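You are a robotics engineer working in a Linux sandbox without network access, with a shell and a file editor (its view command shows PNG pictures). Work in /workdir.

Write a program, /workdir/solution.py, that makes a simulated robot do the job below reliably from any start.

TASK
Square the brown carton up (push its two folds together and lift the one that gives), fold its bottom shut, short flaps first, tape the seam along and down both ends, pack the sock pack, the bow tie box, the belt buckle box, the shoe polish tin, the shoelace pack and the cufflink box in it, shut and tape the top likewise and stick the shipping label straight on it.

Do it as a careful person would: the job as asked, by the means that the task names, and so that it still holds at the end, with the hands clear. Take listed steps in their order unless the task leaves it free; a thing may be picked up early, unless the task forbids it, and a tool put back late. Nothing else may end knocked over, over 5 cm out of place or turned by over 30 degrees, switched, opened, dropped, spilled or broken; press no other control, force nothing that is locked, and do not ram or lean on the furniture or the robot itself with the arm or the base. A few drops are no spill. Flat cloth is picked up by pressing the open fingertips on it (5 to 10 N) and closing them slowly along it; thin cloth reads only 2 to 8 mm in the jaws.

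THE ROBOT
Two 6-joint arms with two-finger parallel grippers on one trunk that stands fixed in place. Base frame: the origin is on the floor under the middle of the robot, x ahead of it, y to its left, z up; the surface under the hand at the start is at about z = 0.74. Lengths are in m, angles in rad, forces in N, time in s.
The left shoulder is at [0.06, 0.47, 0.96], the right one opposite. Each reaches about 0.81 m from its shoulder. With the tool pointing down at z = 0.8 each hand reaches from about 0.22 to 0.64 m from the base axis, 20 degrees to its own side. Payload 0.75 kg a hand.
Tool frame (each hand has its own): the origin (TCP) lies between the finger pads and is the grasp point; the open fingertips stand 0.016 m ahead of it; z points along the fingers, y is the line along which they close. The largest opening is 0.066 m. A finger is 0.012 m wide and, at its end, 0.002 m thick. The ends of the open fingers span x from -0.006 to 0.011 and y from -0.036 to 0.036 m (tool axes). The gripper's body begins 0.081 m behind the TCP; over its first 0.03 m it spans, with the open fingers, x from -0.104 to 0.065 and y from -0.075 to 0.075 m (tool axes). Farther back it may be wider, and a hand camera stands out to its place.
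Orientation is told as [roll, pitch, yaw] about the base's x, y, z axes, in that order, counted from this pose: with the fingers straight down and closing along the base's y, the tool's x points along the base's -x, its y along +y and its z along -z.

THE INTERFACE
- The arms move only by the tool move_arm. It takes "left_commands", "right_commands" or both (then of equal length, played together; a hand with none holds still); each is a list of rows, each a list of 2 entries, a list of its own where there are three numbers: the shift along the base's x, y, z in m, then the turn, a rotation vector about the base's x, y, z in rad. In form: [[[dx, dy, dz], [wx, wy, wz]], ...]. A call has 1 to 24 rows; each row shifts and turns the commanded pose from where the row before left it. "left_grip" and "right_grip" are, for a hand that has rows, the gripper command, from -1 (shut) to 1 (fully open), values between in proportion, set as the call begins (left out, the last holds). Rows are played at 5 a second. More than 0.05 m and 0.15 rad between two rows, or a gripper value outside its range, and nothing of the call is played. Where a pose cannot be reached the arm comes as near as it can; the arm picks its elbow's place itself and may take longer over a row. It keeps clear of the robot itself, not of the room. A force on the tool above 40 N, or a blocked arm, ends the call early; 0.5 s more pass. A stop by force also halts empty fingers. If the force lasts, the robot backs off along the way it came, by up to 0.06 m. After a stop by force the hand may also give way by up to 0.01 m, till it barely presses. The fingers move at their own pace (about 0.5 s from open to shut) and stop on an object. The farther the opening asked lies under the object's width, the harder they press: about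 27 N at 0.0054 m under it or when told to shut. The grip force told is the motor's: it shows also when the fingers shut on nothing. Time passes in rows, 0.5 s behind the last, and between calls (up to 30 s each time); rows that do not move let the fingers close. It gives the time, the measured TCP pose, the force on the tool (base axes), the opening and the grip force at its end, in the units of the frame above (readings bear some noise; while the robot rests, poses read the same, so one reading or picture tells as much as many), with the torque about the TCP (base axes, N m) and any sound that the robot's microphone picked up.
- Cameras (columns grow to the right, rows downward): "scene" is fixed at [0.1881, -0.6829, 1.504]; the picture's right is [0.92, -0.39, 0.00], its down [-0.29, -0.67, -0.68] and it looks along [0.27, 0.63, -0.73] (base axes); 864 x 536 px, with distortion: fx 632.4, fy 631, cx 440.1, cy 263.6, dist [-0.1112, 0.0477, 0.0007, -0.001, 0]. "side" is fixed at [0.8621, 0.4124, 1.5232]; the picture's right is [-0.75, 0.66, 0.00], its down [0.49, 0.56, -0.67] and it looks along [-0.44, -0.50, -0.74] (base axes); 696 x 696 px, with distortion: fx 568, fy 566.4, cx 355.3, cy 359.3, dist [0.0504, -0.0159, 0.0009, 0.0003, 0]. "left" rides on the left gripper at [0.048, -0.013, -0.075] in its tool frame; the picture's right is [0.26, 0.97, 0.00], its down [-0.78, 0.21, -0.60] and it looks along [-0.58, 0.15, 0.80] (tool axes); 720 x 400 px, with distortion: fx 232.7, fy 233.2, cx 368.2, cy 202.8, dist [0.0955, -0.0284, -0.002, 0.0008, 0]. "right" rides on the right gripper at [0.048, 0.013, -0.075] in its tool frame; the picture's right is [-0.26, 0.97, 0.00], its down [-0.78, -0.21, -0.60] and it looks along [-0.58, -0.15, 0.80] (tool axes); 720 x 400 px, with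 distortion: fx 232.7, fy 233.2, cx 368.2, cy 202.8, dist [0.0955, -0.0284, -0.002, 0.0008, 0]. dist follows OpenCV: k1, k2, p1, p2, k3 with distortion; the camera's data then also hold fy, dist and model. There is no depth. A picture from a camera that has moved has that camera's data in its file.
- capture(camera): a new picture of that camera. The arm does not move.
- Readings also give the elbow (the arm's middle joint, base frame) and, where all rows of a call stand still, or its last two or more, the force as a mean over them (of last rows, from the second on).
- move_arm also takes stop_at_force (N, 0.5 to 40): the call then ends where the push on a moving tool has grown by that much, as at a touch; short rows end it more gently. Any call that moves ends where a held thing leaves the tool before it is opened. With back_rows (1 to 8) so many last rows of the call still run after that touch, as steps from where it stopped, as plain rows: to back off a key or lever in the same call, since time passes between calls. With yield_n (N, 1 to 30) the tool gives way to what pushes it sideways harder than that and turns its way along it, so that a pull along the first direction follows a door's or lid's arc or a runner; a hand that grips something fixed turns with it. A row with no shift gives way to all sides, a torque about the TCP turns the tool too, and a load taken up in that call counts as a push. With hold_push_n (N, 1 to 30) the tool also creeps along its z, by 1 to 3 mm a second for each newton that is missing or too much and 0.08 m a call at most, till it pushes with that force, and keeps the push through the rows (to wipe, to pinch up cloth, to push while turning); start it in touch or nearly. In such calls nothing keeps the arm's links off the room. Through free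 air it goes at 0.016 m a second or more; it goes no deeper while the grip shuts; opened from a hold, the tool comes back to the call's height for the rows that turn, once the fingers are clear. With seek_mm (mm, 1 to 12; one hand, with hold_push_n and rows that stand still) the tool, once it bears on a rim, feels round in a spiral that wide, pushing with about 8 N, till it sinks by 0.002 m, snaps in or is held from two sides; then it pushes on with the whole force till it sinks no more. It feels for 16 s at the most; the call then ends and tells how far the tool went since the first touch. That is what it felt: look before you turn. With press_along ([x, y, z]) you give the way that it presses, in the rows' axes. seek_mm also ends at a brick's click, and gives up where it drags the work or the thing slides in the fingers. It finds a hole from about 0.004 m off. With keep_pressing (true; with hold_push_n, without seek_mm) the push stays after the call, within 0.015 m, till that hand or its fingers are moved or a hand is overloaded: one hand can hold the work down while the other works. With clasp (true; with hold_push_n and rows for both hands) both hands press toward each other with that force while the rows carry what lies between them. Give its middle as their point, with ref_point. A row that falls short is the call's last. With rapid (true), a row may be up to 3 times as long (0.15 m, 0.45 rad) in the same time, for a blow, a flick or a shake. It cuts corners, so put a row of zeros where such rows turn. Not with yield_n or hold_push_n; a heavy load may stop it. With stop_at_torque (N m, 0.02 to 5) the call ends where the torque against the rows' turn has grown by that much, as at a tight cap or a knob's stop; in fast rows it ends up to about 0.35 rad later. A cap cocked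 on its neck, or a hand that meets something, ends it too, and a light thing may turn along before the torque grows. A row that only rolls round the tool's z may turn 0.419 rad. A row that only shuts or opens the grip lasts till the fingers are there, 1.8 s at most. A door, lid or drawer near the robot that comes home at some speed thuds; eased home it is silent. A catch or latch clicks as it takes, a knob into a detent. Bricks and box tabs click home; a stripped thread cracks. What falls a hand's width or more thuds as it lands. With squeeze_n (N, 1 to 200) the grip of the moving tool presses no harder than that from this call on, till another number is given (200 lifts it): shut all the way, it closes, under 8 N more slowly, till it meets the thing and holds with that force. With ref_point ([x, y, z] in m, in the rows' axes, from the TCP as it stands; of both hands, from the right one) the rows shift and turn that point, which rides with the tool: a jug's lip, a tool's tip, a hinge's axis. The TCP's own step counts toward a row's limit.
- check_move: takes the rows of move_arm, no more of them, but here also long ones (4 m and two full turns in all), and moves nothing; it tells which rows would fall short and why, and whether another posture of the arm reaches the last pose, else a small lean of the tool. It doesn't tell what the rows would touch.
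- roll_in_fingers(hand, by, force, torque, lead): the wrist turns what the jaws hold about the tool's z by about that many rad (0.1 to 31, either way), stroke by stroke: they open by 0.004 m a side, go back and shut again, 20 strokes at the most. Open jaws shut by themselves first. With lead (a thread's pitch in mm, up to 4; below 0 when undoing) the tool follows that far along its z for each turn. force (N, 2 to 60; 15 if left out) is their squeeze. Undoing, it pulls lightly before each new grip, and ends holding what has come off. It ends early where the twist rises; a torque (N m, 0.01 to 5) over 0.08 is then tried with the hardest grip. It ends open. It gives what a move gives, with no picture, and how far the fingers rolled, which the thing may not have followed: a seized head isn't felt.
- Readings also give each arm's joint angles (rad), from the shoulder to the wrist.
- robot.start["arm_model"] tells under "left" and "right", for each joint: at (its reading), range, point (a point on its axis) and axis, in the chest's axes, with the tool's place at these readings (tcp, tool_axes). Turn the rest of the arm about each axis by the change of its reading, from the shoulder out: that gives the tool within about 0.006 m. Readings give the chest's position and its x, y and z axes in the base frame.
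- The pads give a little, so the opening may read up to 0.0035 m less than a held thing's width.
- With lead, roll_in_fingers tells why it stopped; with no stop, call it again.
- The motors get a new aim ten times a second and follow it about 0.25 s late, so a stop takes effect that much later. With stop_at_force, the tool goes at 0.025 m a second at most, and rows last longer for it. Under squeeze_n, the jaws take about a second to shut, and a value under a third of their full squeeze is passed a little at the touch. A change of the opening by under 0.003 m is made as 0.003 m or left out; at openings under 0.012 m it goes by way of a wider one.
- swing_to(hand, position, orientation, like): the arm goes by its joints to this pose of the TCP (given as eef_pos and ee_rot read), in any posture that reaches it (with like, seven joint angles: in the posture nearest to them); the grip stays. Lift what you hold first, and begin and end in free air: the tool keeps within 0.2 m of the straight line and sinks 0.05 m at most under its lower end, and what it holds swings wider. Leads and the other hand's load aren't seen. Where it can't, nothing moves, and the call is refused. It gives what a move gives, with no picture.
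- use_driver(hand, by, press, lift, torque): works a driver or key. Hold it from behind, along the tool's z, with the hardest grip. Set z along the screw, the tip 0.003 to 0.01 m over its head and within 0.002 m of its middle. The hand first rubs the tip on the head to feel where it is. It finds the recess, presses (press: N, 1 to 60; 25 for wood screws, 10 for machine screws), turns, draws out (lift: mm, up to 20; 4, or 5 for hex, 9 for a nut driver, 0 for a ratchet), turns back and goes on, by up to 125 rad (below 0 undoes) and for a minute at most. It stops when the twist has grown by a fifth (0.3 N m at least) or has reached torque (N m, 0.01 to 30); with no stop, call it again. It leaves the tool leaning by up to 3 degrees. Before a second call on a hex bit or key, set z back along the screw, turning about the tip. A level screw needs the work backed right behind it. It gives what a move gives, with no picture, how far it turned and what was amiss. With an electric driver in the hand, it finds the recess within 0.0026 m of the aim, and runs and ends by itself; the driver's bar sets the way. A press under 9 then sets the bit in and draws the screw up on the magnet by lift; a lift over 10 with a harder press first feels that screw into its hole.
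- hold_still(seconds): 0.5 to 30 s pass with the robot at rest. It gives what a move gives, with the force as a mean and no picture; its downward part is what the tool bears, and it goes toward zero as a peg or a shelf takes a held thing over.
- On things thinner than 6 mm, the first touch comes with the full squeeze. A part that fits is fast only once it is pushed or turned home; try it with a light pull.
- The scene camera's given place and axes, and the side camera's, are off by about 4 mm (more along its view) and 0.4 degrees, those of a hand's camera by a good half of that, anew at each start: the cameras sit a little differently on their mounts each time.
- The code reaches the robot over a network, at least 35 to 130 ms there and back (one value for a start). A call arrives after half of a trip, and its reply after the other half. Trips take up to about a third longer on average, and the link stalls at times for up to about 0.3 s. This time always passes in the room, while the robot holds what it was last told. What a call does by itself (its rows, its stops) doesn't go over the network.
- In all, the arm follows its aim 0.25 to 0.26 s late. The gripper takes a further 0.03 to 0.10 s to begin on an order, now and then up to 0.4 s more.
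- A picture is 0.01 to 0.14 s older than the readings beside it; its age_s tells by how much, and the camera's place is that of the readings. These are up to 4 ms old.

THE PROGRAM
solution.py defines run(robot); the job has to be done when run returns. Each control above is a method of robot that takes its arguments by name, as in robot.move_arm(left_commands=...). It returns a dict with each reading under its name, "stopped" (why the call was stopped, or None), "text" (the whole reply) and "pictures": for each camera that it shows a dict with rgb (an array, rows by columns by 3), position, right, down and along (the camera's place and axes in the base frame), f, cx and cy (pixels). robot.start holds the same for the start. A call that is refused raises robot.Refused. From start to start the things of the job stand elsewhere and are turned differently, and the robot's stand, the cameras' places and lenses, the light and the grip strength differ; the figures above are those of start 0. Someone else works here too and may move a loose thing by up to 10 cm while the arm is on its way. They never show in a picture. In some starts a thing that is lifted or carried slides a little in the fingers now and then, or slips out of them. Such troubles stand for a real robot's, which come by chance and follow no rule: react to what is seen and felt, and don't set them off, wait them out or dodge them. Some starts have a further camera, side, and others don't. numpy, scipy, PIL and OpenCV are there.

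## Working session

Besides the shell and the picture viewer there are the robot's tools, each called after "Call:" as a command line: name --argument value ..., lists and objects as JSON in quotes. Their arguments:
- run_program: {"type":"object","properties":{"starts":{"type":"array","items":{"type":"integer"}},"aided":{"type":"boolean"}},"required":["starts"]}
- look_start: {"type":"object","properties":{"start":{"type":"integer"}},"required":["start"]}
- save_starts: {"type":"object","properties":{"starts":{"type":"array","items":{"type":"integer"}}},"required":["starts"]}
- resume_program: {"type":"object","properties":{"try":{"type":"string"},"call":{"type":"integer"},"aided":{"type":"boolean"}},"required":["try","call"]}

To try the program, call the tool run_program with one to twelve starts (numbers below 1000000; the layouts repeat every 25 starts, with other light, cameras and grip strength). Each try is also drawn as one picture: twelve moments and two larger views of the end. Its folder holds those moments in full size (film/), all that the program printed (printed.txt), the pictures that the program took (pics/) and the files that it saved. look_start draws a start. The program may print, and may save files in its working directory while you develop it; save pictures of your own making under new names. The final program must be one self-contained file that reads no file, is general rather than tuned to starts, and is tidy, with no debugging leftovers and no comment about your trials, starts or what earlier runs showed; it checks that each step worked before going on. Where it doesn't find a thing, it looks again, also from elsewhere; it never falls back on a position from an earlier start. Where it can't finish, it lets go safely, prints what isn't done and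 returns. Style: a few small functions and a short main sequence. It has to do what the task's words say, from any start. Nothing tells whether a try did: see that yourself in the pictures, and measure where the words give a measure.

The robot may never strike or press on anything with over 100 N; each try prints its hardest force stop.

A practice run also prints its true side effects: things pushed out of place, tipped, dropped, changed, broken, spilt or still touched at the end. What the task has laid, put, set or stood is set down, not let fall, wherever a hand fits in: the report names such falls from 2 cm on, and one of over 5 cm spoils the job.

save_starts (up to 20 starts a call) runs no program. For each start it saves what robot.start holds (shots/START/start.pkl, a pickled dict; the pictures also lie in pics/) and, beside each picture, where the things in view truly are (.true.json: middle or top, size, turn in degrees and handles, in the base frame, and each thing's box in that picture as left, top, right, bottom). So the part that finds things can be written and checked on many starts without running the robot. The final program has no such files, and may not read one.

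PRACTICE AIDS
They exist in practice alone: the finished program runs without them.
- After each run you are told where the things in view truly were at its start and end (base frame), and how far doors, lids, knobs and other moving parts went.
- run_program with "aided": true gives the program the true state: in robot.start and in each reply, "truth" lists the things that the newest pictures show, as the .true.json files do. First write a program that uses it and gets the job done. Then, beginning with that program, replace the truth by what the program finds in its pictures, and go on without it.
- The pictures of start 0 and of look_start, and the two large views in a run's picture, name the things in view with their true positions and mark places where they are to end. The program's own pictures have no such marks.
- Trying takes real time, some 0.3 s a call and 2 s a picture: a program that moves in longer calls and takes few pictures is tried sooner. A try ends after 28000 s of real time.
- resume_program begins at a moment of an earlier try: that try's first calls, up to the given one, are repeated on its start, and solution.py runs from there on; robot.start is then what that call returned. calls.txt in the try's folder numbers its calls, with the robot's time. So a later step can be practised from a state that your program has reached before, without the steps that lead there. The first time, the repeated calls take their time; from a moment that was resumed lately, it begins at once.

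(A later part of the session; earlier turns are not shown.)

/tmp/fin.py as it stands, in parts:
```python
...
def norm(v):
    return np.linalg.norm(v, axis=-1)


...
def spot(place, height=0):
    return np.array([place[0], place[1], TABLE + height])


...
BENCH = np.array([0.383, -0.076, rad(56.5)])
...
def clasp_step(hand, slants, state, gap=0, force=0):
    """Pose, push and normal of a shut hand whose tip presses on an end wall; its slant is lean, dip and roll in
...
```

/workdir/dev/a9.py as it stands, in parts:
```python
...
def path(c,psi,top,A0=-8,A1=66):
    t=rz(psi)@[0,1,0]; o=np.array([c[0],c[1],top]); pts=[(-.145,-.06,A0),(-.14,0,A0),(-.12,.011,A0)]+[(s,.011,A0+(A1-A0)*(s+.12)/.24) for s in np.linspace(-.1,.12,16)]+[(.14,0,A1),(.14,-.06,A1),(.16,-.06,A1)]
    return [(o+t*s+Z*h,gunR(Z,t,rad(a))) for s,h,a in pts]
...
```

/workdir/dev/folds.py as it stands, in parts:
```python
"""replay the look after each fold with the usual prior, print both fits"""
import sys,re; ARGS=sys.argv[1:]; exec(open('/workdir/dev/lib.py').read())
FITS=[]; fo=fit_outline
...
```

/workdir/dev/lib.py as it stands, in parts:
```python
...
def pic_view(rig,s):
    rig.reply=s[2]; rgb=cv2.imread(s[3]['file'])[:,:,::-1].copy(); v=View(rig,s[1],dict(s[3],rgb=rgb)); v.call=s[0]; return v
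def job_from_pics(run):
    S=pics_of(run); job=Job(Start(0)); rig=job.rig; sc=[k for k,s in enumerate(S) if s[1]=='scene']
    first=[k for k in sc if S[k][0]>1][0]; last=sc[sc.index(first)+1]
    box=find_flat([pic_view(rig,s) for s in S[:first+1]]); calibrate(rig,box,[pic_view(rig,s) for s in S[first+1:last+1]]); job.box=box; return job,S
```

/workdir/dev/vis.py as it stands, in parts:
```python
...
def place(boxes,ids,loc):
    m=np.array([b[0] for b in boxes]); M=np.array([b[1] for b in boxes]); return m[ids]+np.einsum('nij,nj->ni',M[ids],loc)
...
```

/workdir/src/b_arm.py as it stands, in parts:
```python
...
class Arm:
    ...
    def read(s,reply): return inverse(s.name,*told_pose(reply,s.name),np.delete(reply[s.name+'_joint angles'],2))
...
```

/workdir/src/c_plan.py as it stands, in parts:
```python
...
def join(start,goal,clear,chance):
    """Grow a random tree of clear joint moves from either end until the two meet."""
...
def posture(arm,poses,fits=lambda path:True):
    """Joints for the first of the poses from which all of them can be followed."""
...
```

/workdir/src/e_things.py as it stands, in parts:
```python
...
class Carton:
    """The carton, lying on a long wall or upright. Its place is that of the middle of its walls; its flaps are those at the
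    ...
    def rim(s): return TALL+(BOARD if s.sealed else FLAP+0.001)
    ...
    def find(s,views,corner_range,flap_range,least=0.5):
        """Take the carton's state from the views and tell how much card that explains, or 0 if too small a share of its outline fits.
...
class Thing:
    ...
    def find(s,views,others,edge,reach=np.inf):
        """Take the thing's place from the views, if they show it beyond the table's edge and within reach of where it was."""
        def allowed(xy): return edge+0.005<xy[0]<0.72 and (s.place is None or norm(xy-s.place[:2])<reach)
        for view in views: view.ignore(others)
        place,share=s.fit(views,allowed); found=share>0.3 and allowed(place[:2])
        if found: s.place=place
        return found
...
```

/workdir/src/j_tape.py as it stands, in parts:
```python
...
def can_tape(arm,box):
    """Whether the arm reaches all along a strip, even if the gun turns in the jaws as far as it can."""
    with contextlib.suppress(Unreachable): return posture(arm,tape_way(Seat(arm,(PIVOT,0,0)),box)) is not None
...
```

```bash
cd /workdir; cat src/b_arm.py src/c_plan.py
```

```text
SECTION='The arms'
SIDE={'left':-1,'right':1}; UPPER_ARM=np.array([0.05955,0,0.3]); FOREARM=0.3; WRIST=0.1997; FLANGE=np.array([[0,0,1.],[0,1,0],[-1,0,0]])
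LOW=np.array([-3.054,-1.815,0.035,-3.054,-1.833,-3.054]); HIGH=np.array([3.054,1.222,3.107,3.054,2.199,3.054])
PARK=np.array([-1.3,-0.6,2.35,0,0.7,0])
NOTE='How far each joint trails its aim through friction (rad) and gives under load (rad per N m).'
FRICTION=np.array([5.,13,10,5,3,7])*0.001; GIVE=np.array([12.5,6,4,13,7,20])*0.001; MOST_BIAS=GIVE*[5,6,4,1.5,2,0.5]
def shoulder(hand): return np.array([0.06,-0.47*SIDE[hand],0.96])
def chain(hand,q):
    """The tool's pose, and a point on each joint's axis with that axis."""
    side=SIDE[hand]; base=shoulder(hand); A=rz(side*q[0]); B=A@ry(q[1]); C=B@ry(q[2]-np.pi/2); D=C@rx(side*q[3]); E=D@ry(q[4]); F=E@rx(side*q[5])
    elbow=base+B@UPPER_ARM; wrist=elbow+C[:,0]*FOREARM; axes=[side*A[:,2],A[:,1],B[:,1],side*C[:,0],D[:,1],side*E[:,0]]
    return wrist+F[:,0]*WRIST,F@FLANGE,np.array([base,base,elbow,wrist,wrist,wrist]),np.array(axes)
def inverse(hand,p,M,near):
    """The joints for a tool pose, with the wrist flipped the way that is nearer to `near`."""
    side=SIDE[hand]; wrist=p-M[:,2]*WRIST-shoulder(hand); upper=norm(UPPER_ARM); far=np.clip(norm(wrist),0.01,upper+FOREARM-0.0001)
    crook=np.arctan2(UPPER_ARM[0],UPPER_ARM[2]); inner=np.arccos(np.clip((upper**2+far**2-FOREARM**2)/(2*upper*far),-1,1))
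    yaw=np.arctan2(wrist[1],wrist[0]); lift=np.arctan2(norm(wrist[:2]),wrist[2])-inner-crook
    elbow=np.pi-np.arccos((upper**2+FOREARM**2-far**2)/(2*upper*FOREARM))+crook
    W=(rz(yaw)@ry(lift+elbow-np.pi/2)).T@M@FLANGE.T; bend=np.arccos(np.clip(W[0,0],-1,1))
    both=[np.array([side*yaw,lift,elbow,side*np.arctan2(k*W[1,0],-k*W[2,0]),k*bend,side*np.arctan2(k*W[0,1],k*W[0,2])]) for k in (1,-1)]
    return min(both,key=lambda q:np.abs(q-near).sum())
def told_pose(reply,hand): return np.array(reply[hand+'_eef_pos']),Rotation.from_euler('xyz',reply[hand+'_ee_rot']).as_matrix()@DOWN
class Arm:
    """One soft arm: where it is meant to be (q), how it is off (errors), and what it holds and pushes with."""
    def __init__(s,name,reply):
        s.name=name; s.errors=np.zeros(18); s.grip=1; s.halt(reply); s.let_go()
    def read(s,reply): return inverse(s.name,*told_pose(reply,s.name),np.delete(reply[s.name+'_joint angles'],2))
    def halt(s,reply):
        """Take up from wherever the arm has been stopped."""
        s.q=s.read(reply); s.sent=told_pose(reply,s.name); s.in_step=False; s.way=np.zeros(6); s.pushed=NO_PUSH; s.relax()
    def relax(s): s.push=NO_PUSH; s.give=np.zeros(3); s.bias=np.zeros(6)
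    def let_go(s): s.held=np.zeros((0,4)); s.lever=np.zeros(3); s.load=np.zeros(3),0; s.widest=1
    def pose(s,q=None,errors=None):
        """The tool's true pose; the errors are the joints' offsets and the shoulder's shift and turn."""
        errors=s.errors if errors is None else errors; p,M=chain(s.name,(s.q if q is None else q)+errors[:6])[:2]; base=shoulder(s.name); B=rv(errors[9:12])
        return base+B@(p-base)+errors[6:9],B@M
    def solve(s,pose,near):
        base=shoulder(s.name); B=rv(s.errors[9:12]).T
        q=inverse(s.name,base+B@(pose[0]-s.errors[6:9]-base),B@pose[1],near+s.errors[:6])-s.errors[:6]
        if (q<LOW+0.03).any() or (q>HIGH-0.03).any() or q[2]<0.5: raise Unreachable(f'the {s.name} hand cannot reach {pose[0].round(2)}')
        return q
    def follow(s,pose,last):
        """Joints for a pose close by; where the wrist is straight they give up a little of its turn."""
        try:
            q=s.solve(pose,last)
            if np.abs(q-last).max()<0.3: return q
        except Unreachable:
            if abs(last[4])>0.3: raise
        q=last
        for _ in range(7):
            p,M=s.pose(q); points,axes=chain(s.name,q+s.errors[:6])[2:]; miss=pose[0]-p; twist=turn_of(pose[1]@M.T)
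            J=np.vstack([np.cross(axes,p-points).T*1000,axes.T*60,np.eye(6)*3])
            q=np.clip(q+np.linalg.lstsq(J,np.r_[miss*1000,twist*60,(last-q)*3],rcond=None)[0],LOW+0.03,HIGH-0.03)
        if norm(miss)>0.002 or norm(twist)>0.06: raise Unreachable(f'the {s.name} hand cannot pass {pose[0].round(2)}')
        return q
    def track(s,poses,step=0.03,q=None):
        """Joints along straight lines through the poses."""
        q=s.q if q is None else q; path=[]
        for (p,M),goal in zip([s.pose(q)]+poses,poses):
            shift=goal[0]-p; turn=turn_of(goal[1]@M.T); n=int(max(norm(shift)/step,norm(turn)/0.1))+1
            for k in range(1,n+1): q=s.follow((p+shift*k/n,rv(turn*k/n)@M),q); path.append(q)
        return path
    def can_track(s,poses):
        try: return bool(s.track(poses))
        except Unreachable: return False
    def sweep(s,goal): return list(np.linspace(s.q,goal,int(np.abs(goal-s.q).max()/0.1)+2)[1:])
    def aim(s,q,part=1):
        """The pose to command so that the arm comes to q in spite of friction, weight and its push."""
        s.way=np.clip(s.way+(q-s.q)/0.002,-1,1); s.q=q; p,M,points,axes=chain(s.name,q); force=s.pushed*(1-part)+s.push*part
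        if part==1: s.pushed=s.push
        def torque(at,force): return np.cross(axes,p+M@at-points)@force
        lead=torque(-0.1*Z,Z)*[0,0.055,0,0.16,0.12,0]+GIVE*(torque(s.load[0],Z*s.load[1])+torque(s.lever,force))
        return chain(s.name,np.clip(q+FRICTION*s.way+s.bias+lead,LOW+0.005,HIGH-0.005))[:2]
class Rig:
    """The robot with both its arms. Moves take each hand's way under that hand's name."""
    def __init__(s,robot):
        s.robot=robot; s.reply=robot.start; s.arms={hand:Arm(hand,s.reply) for hand in SIDE}; s.left,s.right=s.arms.values(); s.scene_errors=np.zeros(6); s.heard=''
        s.greys={name:table_grey(s.reply['pictures'][name]['rgb']) for name in ('scene',*SIDE)}
    def call(s,name,**arguments):
        s.reply=getattr(s.robot,name)(**arguments); s.heard+=s.reply['text'].partition('heard:')[2].partition('\n')[0]
        if 'left the tool' in s.reply['text']: s.left.halt(s.reply); s.right.halt(s.reply)
        return s.reply
    def other(s,arm): return s.left if arm is s.right else s.right
    def at(s,arm): return arm.pose(arm.read(s.reply))
    def width(s,arm): return s.reply[arm.name+'_width']
    def wait(s,seconds): s.call('hold_still',seconds=seconds)
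    def play(s,**paths):
        """Go through lists of joints; tells whether nothing stopped the arms."""
        n=max(map(len,paths.values())); rows={hand:[] for hand in paths}
        for k in range(n):
            steps={}
            for hand,path in paths.items():
                arm=s.arms[hand]; p,M=arm.aim(path[min(k,len(path)-1)],(k+1)/n); steps[hand]=np.array([p-arm.sent[0],turn_of(M@arm.sent[1].T)]); arm.sent=p,M
            parts=int(max((norm(step)/[0.049,0.148]).max() for step in steps.values()))+1
            for hand,step in steps.items(): rows[hand]+=[(step/parts).tolist()]*parts
        for k in range(0,len(rows[hand]),24):
            reply=s.call('move_arm',**{hand+'_commands':rows[hand][k:k+24] for hand in paths},**{hand+'_grip':s.arms[hand].grip for hand in paths})
            if reply['stopped'] or 'out of reach' in reply['text']:
                for hand in paths: s.arms[hand].halt(reply)
                return False
        return True
    def grip(s,arm,grip):
        """Move the fingers and return their opening."""
        arm.grip=grip; s.play(**{arm.name:[arm.q]*5}); return s.width(arm)
    def go(s,step=0.015,**ways):
        """Go straight to a pose, or through a list of poses."""
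        return s.play(**{hand:s.arms[hand].track(way if isinstance(way,list) else [way],step) for hand,way in ways.items()})
    def settle(s,*arms,within=0.002):
        """Make up for what the resting arms are off."""
        for _ in range(3):
            todo={}
            for arm in arms:
                lag=arm.q-arm.read(s.reply); (p,M),(p_now,M_now)=arm.pose(),s.at(arm); big=np.abs(lag)>0.0015
                if norm(p-p_now)>within or norm(turn_of(M@M_now.T))>5*within:
                    arm.bias+=np.clip(lag,-0.03,0.03)*big; arm.way=np.where(big&(arm.way*lag<0),0.7*np.sign(lag),arm.way); todo[arm.name]=[arm.q]
            if not todo or not s.play(**todo): return
    def servo(s,**ways):
        """Go through lists of steps (pose, push, normal), a call each, making up for what the soft joints have lagged.
        Where a normal is given the hand keeps its push along it and finds its own place.
        Tells whether all went through, with no stop and no jaws pried open."""
        for steps in zip(*ways.values()):
            steps={s.arms[hand]:step for hand,step in zip(ways,steps)}
            for arm,step in steps.items(): arm.push=step[1]
            if not s.go(0.012,**{arm.name:(step[0][0]+arm.give,step[0][1]) for arm,step in steps.items()}): return False
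            for arm,((p,M),_,*normals) in steps.items():
                p_now,M_now=s.at(arm)
                for normal in normals:
                    arm.give=np.clip(arm.give+normal*(normal@(p_now-p-arm.give+(M_now-M)@arm.lever)),-0.02,0.02); arm.q=arm.follow((p+arm.give,M),arm.q)
                lag=arm.q-arm.read(s.reply); arm.bias=np.clip(arm.bias+0.7*lag*(np.abs(lag)>0.0015),-MOST_BIAS,MOST_BIAS)
                if s.width(arm)>arm.widest: return False
        return True
    def steer(s,**ways):
        """Servo through poses in free air."""
        return s.servo(**{hand:[(pose,NO_PUSH) for pose in way] for hand,way in ways.items()})
    def swing(s,arm,q):
        """Let the robot itself take an arm to these joints, which also brings the commanded pose back in step."""
        before=arm.q; p,M=arm.aim(q); angles=Rotation.from_matrix(M@DOWN.T).as_euler('xyz')
        try: reply=s.call('swing_to',hand=arm.name,position=p.tolist(),orientation=angles.tolist(),like=np.insert(q,2,0).tolist())
        except s.robot.Refused: arm.q=before; return s.play(**{arm.name:arm.sweep(q)})
        arm.sent=p,M; arm.in_step=True
        if reply['stopped']: arm.halt(reply)
        return arm.in_step
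    def slew(s,arm,goal):
        """Straight move of the joints; rows cannot pass a straight wrist, so that stretch is swung."""
        path=arm.sweep(goal); least=0.12 if min(arm.q[4],goal[4])>0.12 else 0.3
        while path:
            bent=[abs(q[4])>least for q in path]
            if bent[0] and abs(arm.q[4])>least and arm.in_step: n=(bent+[False]).index(False); fine=s.play(**{arm.name:path[:n]})
            else: n=min((bent+[True]).index(True)+1,len(path),10); fine=s.swing(arm,path[n-1])
            if not fine: return False
            if np.abs(arm.read(s.reply)-arm.q).max()>0.5 and abs(arm.q[4])>0.12: arm.halt(s.reply); return False
            path=path[n:]
        return True
    def shoot(s,name): return View(s,name,s.robot.capture(camera=name)['pictures'][name])
SECTION='Ways through free air'
NOTE='Spheres (x, y, z, radius) that cover a finger and the rest of the hand, in tool axes.'
FINGER=np.array([[.002,.002,.012,.005],[.001,.005,-.002,.010],[0,.008,-.02,.016],[.012,.011,-.043,.016],[-.012,.011,-.043,.016],[0,.01,-.065,.021]])
PALM=np.array([[0,y,-.086,.023] for y in (-.058,-.03,0,.03,.058)]+[[0,0,-.115,.04],[0,.03,-.115,.028],[0,-.03,-.115,.028],[0,0,-.16,.035],[0,0,-.2,.042],[-.094,0,-.112,.033],[-.055,0,-.125,.02],[.055,0,-.08,.016],[.04,0,-.095,.016]])
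FINGERTIPS=np.array([[x,y,0.016] for x in (-0.004,0.007) for y in (-0.002,0.002)]); TIP=FINGERTIPS.mean(0)
NOTE="The layer of things on the table and what stands behind it; the robot's deck and the axes of its shoulders."
ROOM=[block([-1,-2,0],[2,2,.82]),block([.69,-2,0],[2,2,1.06])]
TRUNK=stack([block([-.5,-.62,0],[.16,.62,.83])]+[block(shoulder(hand)-Z*0.13,shoulder(hand)) for hand in SIDE])
WRISTS=np.array([[0,0,1.5,*wrist] for wrist in [(0,1,0),(0,-1,0),(2,-1,-2),(2,1,-2),(-2,1,2),(-2,-1,2),(3,1,0),(-3,1,0),(2,1,2),(-2,1,-2)]])
def poke(point,normal,M):
    """Pose in which the shut fingertips, turned as M, touch a point of a face."""
    return point-M@TIP-normal*((FINGERTIPS-TIP)@M.T@normal).min(),M
def attitude(spin,across,along):
    """Axes of a hand that points down, spun by some degrees and slanted by two slopes."""
    return tool([across,along,-1],rz(rad(spin))@Y)
def raised(arm,pose,height):
    """A pose above the given one, leant towards the shoulder if the arm needs that."""
    axis=unit(np.cross(pose[0]-shoulder(arm.name),Z))
    for lean in np.arange(0,0.7,0.1):
        p,M=pose[0]+Z*height,rv(axis*lean)@pose[1]
        if norm(p-M[:,2]*WRIST-shoulder(arm.name))<0.58: break
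    return p,M
def lift_off(rig,arm):
    """Take a hand that is not parked straight up from whatever it touches."""
    arm.relax(); way=[rig.at(arm),raised(arm,rig.at(arm),0.05)]
    if not np.allclose(arm.q,PARK) and arm.can_track(way): rig.go(**{arm.name:way})
def body(arm,q,grip=None):
    """Spheres that cover the arm, its hand and what the hand holds."""
    p,M,points,_=chain(arm.name,q+arm.errors[:6]); finger=FINGER+[0,0.0165*((arm.grip if grip is None else grip)+1),0,0]
    hand=np.vstack([finger,finger*[1,-1,1,1],PALM,arm.held]); links=np.vstack([np.linspace(points[2],points[3],7)[:-1],np.linspace(points[2],points[0],7)[1:4]])
    return np.vstack([np.column_stack([p+hand[:,:3]@M.T,hand[:,3]]),np.column_stack([links,np.full(len(links),0.042)])])
def own_room(spheres):
    """How much farther a body keeps from the trunk than the robot insists on, and its hand from its own upper arm."""
    return min((gaps(spheres[:-3],TRUNK)-[0.012,0.118,0.118]).min(),apart(spheres[:-9],spheres[-3:]))
def room_for(arm,pose,stacked,grip):
    """How far the arm keeps from the solids at a pose, less a little if its elbow or wrist is nearly straight."""
    for near in WRISTS[:3]:
        try: q=arm.solve(pose,near)
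        except Unreachable: continue
        spheres=body(arm,q,grip); return min(gaps(spheres,stacked).min(),2*own_room(spheres),0.012)-0.01*ramp(q[2],0.9,0.5)-0.01*ramp(abs(q[4]),0.5,0.1)
    return -1
def join(start,goal,clear,chance):
    """Grow a random tree of clear joint moves from either end until the two meet."""
    trees=[[[start]],[[goal]]]; low=LOW+[1.6,.7,.55,.05,2.2 if min(start[4],goal[4])>0 else .05,.05]
    for k in range(1500):
        q=start+(goal-start)*chance.random()+chance.normal([0,-.25,0,0,0,0],np.array([.3,.35,.3,.5,.5,.5])*(1+k/300)); q=np.clip(q,low,HIGH-[1,.05,.3,.05,.05,.05])
        near=min(trees[k%2],key=lambda way:np.abs(way[-1]-q).sum()); q=near[-1]+(q-near[-1])*min(1,chance.uniform(0.15,1.5)/np.abs(q-near[-1]).max())
        if clear(near[-1],q):
            trees[k%2].append(near+[q]); far=min(trees[1-k%2],key=lambda way:np.abs(way[-1]-q).sum())
            if clear(q,far[-1]): return (near+[q]+far[::-1])[::1-2*(k%2)]
def shorten(way,clear):
    """Cut the corners of a way, wherever that leaves it clear."""
    for _ in range(2):
        rest=[q for a,b in zip(way,way[1:]) for q in ((a+b)/2,b)]; way=way[:1]
        while rest:
            k=next(k for k in reversed(range(len(rest))) if k==0 or clear(way[-1],rest[k])); way.append(rest[k]); rest=rest[k+1:]
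    return way
def route(arm,goal,other,solids):
    """Corners of a joint path to the goal that keeps clear of the solids and of the other arm; a load goes the lowest of several."""
    stacked=stack(ROOM+solids); them=body(other,other.q)
    def room(q):
        mine=body(arm,q); return np.r_[gaps(mine,stacked).min(0),apart(mine,them)-0.015,own_room(mine)+0.015]
    ends=[(q,room(q)) for q in (arm.q,goal)]
    def free(q): return (room(q)>=np.min([np.minimum(0.025,there-0.004+0.03*np.abs(q-end).max()) for end,there in ends],0)).all()
    def clear(a,b):
        n=int(np.abs((b-a)*[1,1,1,.5,.6,.35]).max()/0.035)+1
        return all(free(a+(b-a)*k/n) for k in sorted(range(1,n+1),key=lambda k:-(k&-k)))
    if clear(arm.q,goal): return [goal]
    chance=np.random.default_rng(0); ways=[shorten(way,clear) for way in (join(arm.q,goal,clear,chance) for _ in range(4 if len(arm.held) else 1)) if way]
    if not ways: raise Unreachable('there is no free way for the arm')
    return min(ways,key=lambda way:max(arm.pose(q)[0][2] for a,b in zip(way,way[1:]) for q in np.linspace(a,b,5)))[1:]
def posture(arm,poses,fits=lambda path:True):
    """Joints for the first of the poses from which all of them can be followed."""
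    seen=[]; paths=[]; trouble=Unreachable(f'the {arm.name} arm has no fit posture')
    for near in WRISTS:
        try:
            q=arm.solve(poses[0],near)
            if not any(np.allclose(q,other) for other in seen): seen.append(q); paths.append(np.array([q]+arm.track(poses[1:],q=q)))
        except Unreachable as why: trouble=why
    paths=[path for path in paths if fits(path) and min(own_room(body(arm,q,0)) for q in path)>-0.002]
    if not paths: raise trouble
    return min(paths,key=lambda path:np.abs(np.diff(path,axis=0)).sum()+0.3*np.abs(path[0]-arm.q).sum()+0.5*np.abs(path[:,3]).max())[0]
def travel(rig,arm,goal,solids,grip=None):
    """Bring an arm through free air to some joints, or to the start of a list of poses."""
    q=posture(arm,goal) if isinstance(goal,list) else goal; arm.relax()
    if grip is not None and grip!=arm.grip: rig.grip(arm,grip)
    for _ in range(4):
        if np.allclose(arm.q,q) or all(rig.slew(arm,corner) for corner in route(arm,q,rig.other(arm),solids)): return
    raise Unreachable(f'the {arm.name} arm is held up on its way')
```

```bash
cd /workdir; cat src/e_things.py src/f_survey.py
```

```text
SECTION='The things of the job'
LONG=0.24; SHORT=0.17; TALL=0.106; FLAP=0.085; BOARD=0.0035; FLAT=rad(2.2)
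class Carton:
    """The carton, lying on a long wall or upright. Its place is that of the middle of its walls; its flaps are those at the
    end to be worked on, in degrees inward, and at the other end they stand straight until that end is sealed."""
    def __init__(s,place,upright=False,sealed=False,corner=np.pi/2):
        s.place=np.array(place,float); s.upright=upright; s.sealed=sealed; s.corner=corner; s.flaps=np.zeros(4)
    def rim(s): return TALL+(BOARD if s.sealed else FLAP+0.001)
    def at(s,point,M=np.eye(3)):
        """A pose given from the middle of the upper rim, with x across the seam and y along it."""
        K=rz(s.place[2]); return spot(s.place,s.rim())+K@point,K@M
    def state(s): return np.r_[s.place,s.corner,rad(s.flaps)]
    def boards(s,state=None):
        """The four walls and the eight flaps as solids."""
        state=s.state() if state is None else state; K=rz(state[2])@ry(s.upright*np.pi/2); across=np.array([0,-np.cos(state[3]),np.sin(state[3])])*SHORT/2
        middle=spot(state,s.rim()-TALL/2 if s.upright else BOARD+across[2]); folds=[-across-Y*LONG/2,-across+Y*LONG/2,across+Y*LONG/2,across-Y*LONG/2]; boards=[]
        for k in range(4):
            a,b=folds[k],folds[(k+1)%4]; along=unit(b-a); inward=np.cross(X,along); wall=(a+b-inward*BOARD)/2; half=TALL/2-k%2*0.004
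            boards.append((wall,X,along,[half,norm(b-a)/2,BOARD/2]))
            for end,angle in ((-1,state[4+k]),(1,s.sealed*np.pi/2)):
                out=end*X*np.cos(angle)+inward*np.sin(angle); boards.append((wall+end*half*X+out*FLAP/2,out,along,[FLAP/2,norm(b-a)/2-0.002-k%2*0.001,BOARD/2]))
        return [(middle+K@centre,K@np.column_stack([x,y,np.cross(x,y)]),np.array(half)) for centre,x,y,half in boards]
    def find(s,views,corner_range,flap_range,least=0.5):
        """Take the carton's state from the views and tell how much card that explains, or 0 if too small a share of its outline fits.
        The ranges tell by how many degrees its folds may have changed."""
        def parts(x): return [(CARD,list(map(corners,s.boards(np.r_[x,s.state()[len(x):]]))))]
        n=4 if corner_range>10 else 3
        guesses=[s.state()[:n]]+[np.r_[*s.place[:2],heading,s.corner][:n] for heading in s.place[2]+rad([-40,-20,20,40])]
        guesses+=[np.r_[xy,guess[2:]] for guess in guesses for view in views for xy in view.blobs(CARD,s.boards()[3][0][2]-TABLE,0.012,0.3)]
        for view in views: view.ignore([])
        kept=np.r_[match(views,parts,guesses,[0.015,0.015,0.1,0.2][:n],1)[0],s.state()[n:]]; state=kept.copy()
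        for k in range(4,8):
            changes=np.arange(-1,1.1,0.25)*rad(flap_range); scores=[agreement(views,parts(state+np.eye(8)[k]*change))[0]-300*abs(change) for change in changes]
            state[k]+=changes[np.argmax(scores)]
        sigma=np.r_[0.02,0.02,0.1,rad([min(corner_range,8)]+[min(flap_range,8)]*4)]; fits=[fit_outline(x,sigma,lambda x:(s.boards(x),views),(20,12,7,4,3)) for x in [kept,state][:1+(kept!=state).any()]]
        state,share=fits[-1] if fits[-1][1]>fits[0][1]+0.03 else fits[0]
        if share<least: return 0
        s.place,s.corner,s.flaps=state[:3],state[3],np.degrees(state[4:]); return max(agreement(views,parts(state))[0],1)
class Thing:
    """Something that lies on the table and is known by the paints of its parts."""
    place=None; level=0
    def frame(s,place=None):
        place=s.place if place is None else place; return spot(place,s.level),rz(place[2])
    def at(s,place,level=0):
        """The thing as it would be at another place, on the table or on something that high."""
        other=copy.copy(s); other.place=place; other.level=level; return other
    def top(s): return spot(s.place,s.level+s.patch[1])
    def solids(s):
        p,K=s.frame(); return [(p+K@middle,K,half) for middle,_,half in s.blocks]
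    def painted(s,place):
        p,K=s.frame(place); return [(paint,[p+points@K.T],weight) for paint,points,weight in s.parts]
    def fit(s,views,allowed):
        """The place that fits the views best, among the allowed ones, and how well."""
        paint,height,least,most=s.patch; height+=s.level; spots={tuple((xy/0.02).round()):xy for view in views for xy in view.blobs(paint,height,least,most) if allowed(xy)}
        spots=sorted(spots.values(),key=lambda xy:-agreement(views,[(paint,[drum(spot(xy,height),0.016,0)])])[0])[:4]
        guesses=[(*xy,heading) for xy in spots for heading in s.headings]+([] if s.place is None else [s.place])
        if not guesses: return None,0
        place,_=match(views,s.painted,guesses,[0.005,0.005,0.1]); return match(views,s.painted,[place]+[(*place[:2],heading) for heading in s.headings],[0.003,0.003,0.1])
    def find(s,views,others,edge,reach=np.inf):
        """Take the thing's place from the views, if they show it beyond the table's edge and within reach of where it was."""
        def allowed(xy): return edge+0.005<xy[0]<0.72 and (s.place is None or norm(xy-s.place[:2])<reach)
        for view in views: view.ignore(others)
        place,share=s.fit(views,allowed); found=share>0.3 and allowed(place[:2])
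        if found: s.place=place
        return found
class Gun(Thing):
    """The tape gun. Its place is that of its roll, with x along the handle to the front; `roller` is from there."""
    name='tape gun'; home=None; patch=BLUE,0.053,0.001,0.008; headings=np.arange(0,6.2,0.26); roller=np.array([0.103,-0.059,0.029])
    handle=corners(block([-0.192,-0.036,0.013],[-0.062,-0.014,0.045])); roll=drum(Z*0.029,0.0535,0.024); hub=drum(Z*0.053,0.037,0.001)
    parts=[(BLUE,handle,1),(ORANGE,roll,1),(ORANGE,hub,-1),(BLUE,hub,1)]
    blocks=[block([-x,-y,0],[x,y,0.056]) for x,y in ((0.054,0.022),(0.04,0.04),(0.022,0.054))]+[block([-0.195,-0.04,0],[-0.04,-0.01,0.047]),block([0.03,-0.072,0],[0.115,-0.03,0.058])]
class Label(Thing):
    """The label on its feeder. Its place is that of its middle, with x pointing away from its free end."""
    name='label'; skew=None; size=np.array([0.114,0.076]); height=0.075; patch=WHITE,height,0.002,0.012; headings=np.arange(0,6.2,0.35)
    blocks=[block([-0.034,-0.059,0],[0.086,0.059,height]),block([*-size/2,height-0.001],[*size/2,height+0.001])]
    parts=[(DARK,corners(blocks[0]),1),(DARK,corners(blocks[1]),-1),(LIGHT,corners(blocks[1]),1)]
class Good(Thing):
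    """One of the things to pack, with the stack (row) that it goes on and how far the hand tilts to get it there."""
    def __init__(s,name,paint,size,row,tilt):
        s.name=name; s.paint=paint; s.row=row; s.tilt=rad(tilt); s.round='tin' in name; s.lay(size)
    def lay(s,size):
        """Take the thing to lie with this length, width and height."""
        s.size=np.array(size); s.blocks=[(Z*size[2]/2,np.eye(3),s.size/2)]; s.patch=s.paint,size[2],size[0]*size[1]/8,0.012
        hull=drum(Z*size[2]/2,size[0]/2,size[2]/2) if s.round else corners(s.blocks[0])
        s.parts=[(s.paint,hull[1::2]*([0.75,0.52,1] if size[1]>size[2] else [0.6,0.2,1]) if s.paint==PRINT else hull,1)]
        s.headings=[0] if s.round else np.arange(0,3.1,0.26)
    def fit(s,views,allowed):
        place,share=super().fit(views,allowed); return s.by_outline(views,place) if s.paint==PRINT and share>0.2 else place,share
    def by_outline(s,views,place):
        """The place close by at which the top is brighter than what shows beside it, along most of its outline."""
        rim=np.array([np.roll([side,along],axis) for axis in (0,1) for side in (-1,1) for along in np.linspace(-0.85,0.85,8)])
        places=place+np.mgrid[-0.012:0.013:0.002,-0.012:0.013:0.002,0:3.14:0.06].reshape(3,-1).T; turned=np.exp(1j*places[:,2:]); score=0
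        def ring(out):
            xy=places[:,:2]@[[1],[1j]]+turned*((rim*s.size[:2]/2+out*np.trunc(rim))@[1,1j]); return np.column_stack([xy.real.ravel(),xy.imag.ravel(),np.full(xy.size,TABLE+s.level+s.size[2])])
        rings=ring(-0.0015),ring(0.0015)
        for view in sorted(views,key=lambda view:agreement([view],s.painted(place)))[-4:]:
            inside,outside=(view.sample(np.log(view.colour()[:,:,1]),points) for points in rings); score+=ramp(inside-outside,0,0.06).reshape(len(places),-1).sum(1)
        return places[np.argmax(score)]
    def has_tipped(s,width):
        """Whether the jaws have found it as wide as it should be high; if so, it is taken to lie on its side from now on."""
        tipped=abs(width-s.size[2])<0.004 and not s.round
        if tipped: s.lay(s.size[[0,2,1]])
        return tipped
def shopping_list():
    """The goods in the order in which they build two low stacks."""
    return [Good('bow tie box',(0,10,0.3,0.9,0.15,9),[0.085,0.048,0.026],-1,15),Good('sock pack',(186,12,0.22,0.9,0.15,9),[0.085,0.05,0.038],1,14),
            Good('shoelace pack',(47,6,0.42,1.1,0.3,9),[0.075,0.034,0.02],-1,11),Good('belt buckle box',PRINT,[0.056,0.05,0.024],1,8),
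            Good('cufflink box',(225,8,0.28,0.9,0.15,9),[0.05,0.044,0.03],-1,6),Good('shoe polish tin',(135,22,0.18,0.9,0.1,9),[0.053,0.053,0.022],1,5)]
SECTION='Finding one\'s bearings'
ARM_SIGMA=np.array([.015,.015,.015,.05,.05,.04]+[.008]*6+[.002]*3+[.004]*3); SCENE_SIGMA=np.array([.005]*3+[.006]*3)
ALL_ROUND=[(0.10,0,0.33,0),(0.12,0.1,0.28,1.3),(0.22,0.12,0.24,0.3),(0.26,0,0.22,0),(0.22,-0.12,0.24,-0.3),(0.12,-0.1,0.28,-1.3),(0,0,0.27,-2.2)]
SPYING=[(0.04,0.06,0.32,0),(0.06,-0.06,0.32,1.2)]
GRID=np.moveaxis(np.mgrid[0.2:0.699:0.005,-0.7:0.699:0.005,TABLE+0.002:TABLE+0.1:0.02],0,-1)
class Job:
    """The robot and what it knows about the table."""
    def __init__(s,robot):
        s.rig=Rig(robot); s.box=None; s.gun=None; s.label=None; s.goods=[]; s.packed=[]; s.carried=None; s.clutter=[]
    def around(s,*but):
        """Everything on the table as solids, but for some things."""
        things=[thing for thing in (s.gun,s.label,*s.goods) if thing and thing.place is not None and thing not in but]
        return s.clutter+[solid for thing in things for solid in thing.solids()]+(s.box.boards() if s.box and s.box not in but else [])
    def large(s,but):
        """The solids that may hide a thing or be taken for it."""
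        return s.box.boards()+[solid for thing in (s.gun,s.label) if thing.place is not None and thing is not but for solid in thing.solids()]
    def look_at_box(s,corner_range=4,flap_range=10,hands=SIDE,or_else=()):
        """Find the carton again, if need be from more sides, as it is thought to be or else in one of some other states."""
        target=spot(s.box.place,s.box.rim()*0.7 if s.box.upright else 0.08*np.sin(s.box.corner)); views=[]; boxes=[s.box,*or_else]
        for stands,least in (([(0.27,0.12,0.25,0),(0.27,-0.12,0.25,0)],0.5),([(0.18,0,0.33,0),(0.35,0,0.2,0)],0.33)):
            for hand in hands: views+=look(s.rig,s.rig.arms[hand],target,stands,s.around()); s.park(s.rig.arms[hand])
            views.append(s.rig.shoot('scene')); scores=[box.find(views,corner_range,flap_range,least) for box in boxes]
            if any(scores): s.box=boxes[np.argmax(scores)]; return
            corner_range*=3; flap_range*=2
        raise Trouble('the carton does not look as it should')
    def box_moved(s):
        """Whether the carton, seen from where the hands are, has been moved since it was last looked at; notes its new place."""
        box=copy.deepcopy(s.box); views=[s.rig.shoot(name) for name in ('scene',*SIDE)]
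        moved=(box.find(views,0.1,0.1) or box.find(views[:1],0.1,0.1)) and norm((box.place-s.box.place)*[1,1,0.15])>0.014
        if moved: s.box.place=box.place
        return moved
    def check_box(s):
        if s.box_moved(): raise Trouble('the carton has been moved')
    def look_for(s,thing,arm,from_above=False):
        """Find a thing again from where the hand is, and failing that from further places; tells how far it has moved."""
        before=thing.place; views=look(s.rig,arm,thing.top(),SPYING,s.around()) if from_above else [s.rig.shoot(arm.name)]; views.append(s.rig.shoot('scene'))
        for k,shift in enumerate(((0,0),(0,0.15),(0,-0.15),(-0.1,0),(0.1,0),(0,0.3),(0,-0.3),(0,0))):
            if thing.find(views,s.large(thing),s.edge,0.14 if k<2 else 1): return norm(thing.place[:2]-before[:2])
            views+=look(s.rig,arm,spot(before[:2]+shift),SPYING,s.around())
        raise Trouble(f'the {thing.name} is lost')
    def park(s,*arms):
        for arm in arms or s.rig.arms.values(): travel(s.rig,arm,PARK,s.around())
def find_flat(views):
    """The flat carton's rough place."""
    def parts(x): return [(CARD,[corners((spot(x,0.005),rz(x[2]),[TALL/2+FLAP,(LONG+SHORT)/2,0.001]))])]
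    guesses=[(*xy,heading) for view in views for xy in view.blobs(CARD,0,0.02,0.2) for heading in rad([-60,-30,0,30,60,90])]
    place,share=match(views,parts,guesses,[0.02,0.02,0.1])
    if share<0.5: return None
    return Carton([*place[:2],wrap(place[2],np.pi)],corner=FLAT)
def calibrate(rig,box,views):
    """Find the errors of both arms and of the cameras, and the flat carton's place, from its outline in all the views."""
    share_of={'left':slice(3,21),'right':slice(21,39),'scene':slice(39,45)}
    def model(x): return box.boards(np.r_[x[:3],FLAT,np.zeros(4)]),[view.correct(x[share_of[view.name]]) for view in views]
    x,share=fit_outline(np.r_[box.place,np.zeros(42)],np.r_[0.02,0.02,0.05,ARM_SIGMA,ARM_SIGMA,SCENE_SIGMA],model,(35,20,8,4,3))
    if share>0.6: box.place=x[:3]; rig.left.errors,rig.right.errors,rig.scene_errors=(x[part] for part in share_of.values())
    return share>0.6
def get_bearings(job):
    rig=job.rig; views=[rig.shoot(name) for name in ('scene',*SIDE)]; job.park()
    for attempt in range(3):
        views+=[rig.shoot('scene')]; box=find_flat(views); middle=spot(box.place if box else (0.45,0.15-0.3*attempt)); views=[]
        for arm in (rig.right,rig.left): views+=look(rig,arm,middle,ALL_ROUND,[]); job.park(arm)
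        views+=[rig.shoot('scene')]
        if box and calibrate(rig,box,views): job.box=box; return views
    raise Trouble('the flat carton was not found')
def look_over(job):
    rig=job.rig; views=[]
    for arm,targets in ((rig.right,[(0.5,-0.55)]),(rig.left,[(0.38,0),(0.58,0.05),(0.58,0.25),(0.38,0.2),(0.38,0.4),(0.58,0.45)])):
        for target in targets: views+=look(rig,arm,spot(target),SPYING,job.around())
        job.park(arm)
    return views
def survey(job):
    views=get_bearings(job); views+=look_over(job); take_stock(job,views)
def take_stock(job,views):
    heights=carve(views); job.edge=GRID[np.argmax((heights[:,40:-40]==0).mean(1)>0.3),0,0,0]; job.gun,job.label,job.goods=Gun(),Label(),shopping_list()
    for thing in (job.gun,job.label,*job.goods):
        if not thing.find(views,job.large(thing),job.edge): raise Trouble(f'the {thing.name} was not found')
    map_clutter(job,heights)
def carve(views):
    """For each spot of the grid, the height up to which no two views show the bare table through it."""
    points=GRID.reshape(-1,3); votes=0
    for view in views:
        _,saturation,value=view.hsv(); votes+=view.sees(points)&(view.sample(((saturation<0.13)&(value>0.6)).astype(np.float32),points)>0.9)
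    return 0.02*np.cumprod(votes.reshape(GRID.shape[:3])<2,axis=2).sum(2)
def map_clutter(job,heights):
    """Whatever else stands on the table, as blocks."""
    floor=GRID[:,:,0].reshape(-1,3); job.clutter=[]; heights[GRID[:,:,0,0]<job.edge+0.01]=0
    spheres=np.column_stack([floor,np.full(len(floor),0.014)])
    for middle,M,half in job.around(): heights[gaps(spheres,stack([(spot(middle),M,half)])).reshape(heights.shape)<0]=0
    tiles=(heights*ndimage.binary_opening(heights>0,np.ones((2,2)))).reshape(50,2,140,2).max((1,3))
    while tiles.any():
        i,j=np.argwhere(tiles)[0]; height=tiles[i,j]; wide=np.argmin(np.append(tiles[i,j:]==height,False)); deep=np.argmin(np.append((tiles[i:,j:j+wide]==height).all(1),False))
        low=np.array([0.1975+0.01*i,-0.7025+0.01*j,TABLE]); job.clutter.append(block(low,low+[0.01*deep,0.01*wide,height])); tiles[i:i+deep,j:j+wide]=0
```

```bash
cd /workdir; python3 - <<'E'
s=open('dev/lib.py').read()
s=s.replace("first=[k for k in sc if S[k][0]>1][0]","first=[k for k in sc if S[k][0]>3][0]")
open('dev/lib.py','w').write(s)
E
cat > /tmp/a.py <<'E'
exec(open('/workdir/dev/lib.py').read())
job,S=job_from_pics('096_start213'); rig=job.rig
pickle.dump((rig.left.errors,rig.right.errors,rig.scene_errors),open('/tmp/err213.pkl','wb'))
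print('flat',job.box.place)
box=Carton(BENCH,True,True); box.flaps[:]=[-18,0,-18,0]
idx={s[0]:k for k,s in enumerate(S) if s[1]=='scene'}
for n,fl in ((1080,None),(1125,[-18,90,-18,90]),(1166,[55,90,55,90]),(1196,None),(1226,None),(1256,None),(1303,None),(1394,None),(1533,None),(1564,None),(1614,None)):
    k=idx[n]; views=[pic_view(rig,s) for s in S[k-4:k+1] if s[1]!='scene' or s[0]==n]
    if fl: box.flaps[:]=fl
    r=box.find(views,4,30)
    can={}
    for hand,arm in rig.arms.items():
        way=[np.r_[spot(place,box.rim()-0.045),place[2],0] for place in np.linspace(box.place,BENCH,6)]; slants=dict(left=(64,90,115),right=(62,35,65)); steps=[(way[0],0,3)]+[(state,0,6) for state in way]
        try: posture(arm,[clasp_step(hand,slants,*step)[0] for step in [(way[0],0.035),*steps]]); can[hand]=True
        except Unreachable as e: can[hand]=str(e)
    print(n,r>0,box.place[:2].round(3),np.degrees(box.place[2]).round(1),box.flaps.round(),'off',norm((box.place-BENCH)*[1,1,.15]).round(3),can,bool(can_tape(rig.right,box)))
E
time python3 /tmp/a.py
```

```text
flat [ 0.396 -0.257 -0.355]
1080 True [ 0.366 -0.09 ] 54.7 [-18.   0. -46.   1.] off 0.022 {'left': True, 'right': True} True
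1125 True [ 0.365 -0.09 ] 54.1 [-20.  92. -46.  94.] off 0.023 {'left': True, 'right': True} True
1166 True [ 0.358 -0.099] 54.5 [53. 90. 46. 90.] off 0.034 {'left': 'the left arm has no fit posture', 'right': True} True
1196 True [ 0.339 -0.067] 62.1 [54. 90. 46. 91.] off 0.047 {'left': 'the left arm has no fit posture', 'right': True} True
1226 True [ 0.321 -0.054] 62.5 [53. 90. 45. 91.] off 0.068 {'left': 'the left arm has no fit posture', 'right': True} True
1256 True [ 0.316 -0.049] 62.7 [53. 90. 45. 92.] off 0.074 {'left': 'the left arm has no fit posture', 'right': True} True
1303 True [ 0.317 -0.048] 62.4 [55. 90. 55. 92.] off 0.073 {'left': 'the left arm has no fit posture', 'right': True} True
1394 True [ 0.315 -0.043] 63.7 [55. 90. 54. 93.] off 0.078 {'left': 'the left arm has no fit posture', 'right': True} True
1533 True [ 0.315 -0.035] 63.6 [55. 90. 54. 93.] off 0.081 {'left': 'the left arm has no fit posture', 'right': True} True
1564 True [0.369 0.031] 33.6 [55. 90. 44. 94.] off 0.123 {'left': True, 'right': True} False
1614 True [ 0.382 -0.077] 54.9 [55. 90. 46. 94.] off 0.004 {'left': True, 'right': True} True
real	0m40.291s
user	0m43.545s
sys	0m0.330s
```

```bash
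cd /workdir; cat > dev/tapes.py <<'E'
"""tapes RUN [first last]: the last check pictures of the near and the far end, for the bottom and the top strip"""
import sys,glob,os,cv2,numpy as np
run=sys.argv[1]; ims=[]; ds=sorted(glob.glob(f'/workdir/runs/{run}_start*'))
if len(sys.argv)>2: ds=ds[int(sys.argv[2]):int(sys.argv[3])]
for d in ds:
    P=[(int(os.path.basename(f).split('_')[0]),os.path.basename(f)[:-4].split('_')[1],f) for f in glob.glob(d+'/pics/*.png')]; P.sort()
    ks=[k for k in range(5,len(P)-1) if P[k][1]=='scene' and P[k-1][1]=='scene' and P[k][0]==P[k-1][0]+1 and P[k+1][1]=='left']
    checks=[]
    for k in ks:
        j=k+1
        while j<len(P) and P[j][1]!='scene' and j<k+9: j+=1
        checks.append(P[k+1:j])
    print(d.split('start')[-1],[(P[k][0],''.join(p[1][0] for p in c)) for k,c in zip(ks,checks)])
    for c in (checks[0],checks[-1]):
        for p in (c[0],[p for p in c if p[1]=='right'][0]):
            im=cv2.imread(p[2]); im=cv2.resize((255*(im/255.)**0.7).astype(np.uint8)[:300,150:600],(400,266),interpolation=cv2.INTER_AREA); cv2.putText(im,d.split('start')[-1]+' '+str(p[0]),(4,16),0,0.55,(0,255,255),2); ims.append(im)
cv2.imwrite('/workdir/v/m.png',np.vstack([np.hstack(ims[i:i+4]) for i in range(0,len(ims),4)]))
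E
python3 dev/tapes.py 096 6 12; cp v/m.png v/m2.png; python3 dev/tapes.py 096 0 6
```

```text
208 [(718, 'lr'), (1213, 'lrll')]
210 [(630, 'lr'), (1118, 'lrll')]
211 [(482, 'lr'), (998, 'lrrrllll')]
212 [(478, 'l'), (1117, 'lll')]
202 [(605, 'lr'), (1096, 'lrll')]
203 [(587, 'lr'), (1082, 'lrll')]
204 [(532, 'lr'), (1145, 'lrll')]
205 [(569, 'lr'), (1070, 'lrrrll')]
206 [(535, 'lr'), (1100, 'lrll')]
207 [(585, 'lr'), (1074, 'lrll')]Traceback (most recent call last):
  File "/workdir/dev/tapes.py", line 15, in <module>
    for p in (c[0],[p for p in c if p[1]=='right'][0]):
                   ~~~~~~~~~~~~~~~~~~~~~~~~~~~~~~~^^^
IndexError: list index out of range
```

```bash
cd /workdir; python3 - <<'E'
s=open('dev/tapes.py').read()
s=s.replace("checks.append(P[k+1:j])","checks.append(P[k+1:j]+[P[k]])").replace("[p for p in c if p[1]=='right'][0]","[p for p in c if p[1]!='left'][0]").replace("[:300,150:600]","[(slice(0,300),slice(150,600)) if p[1]!='scene' else (slice(150,450),slice(200,650))]")
open('dev/tapes.py','w').write(s)
E
python3 dev/tapes.py 096 6 12; cp v/m.png v/m2.png; python3 dev/tapes.py 096 0 6 >/dev/null
```

```text
208 [(718, 'lrs'), (1213, 'lrlls')]
210 [(630, 'lrs'), (1118, 'lrlls')]
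211 [(482, 'lrs'), (998, 'lrrrlllls')]
212 [(478, 'ls'), (1117, 'llls')]
213 [(573, 'lrs'), (1730, 'lrlls')]
214 [(578, 'lrs'), (1096, 'lrrrllrs'), (1237, 'lrrrllrls'), (1393, 'lrlls')]
```

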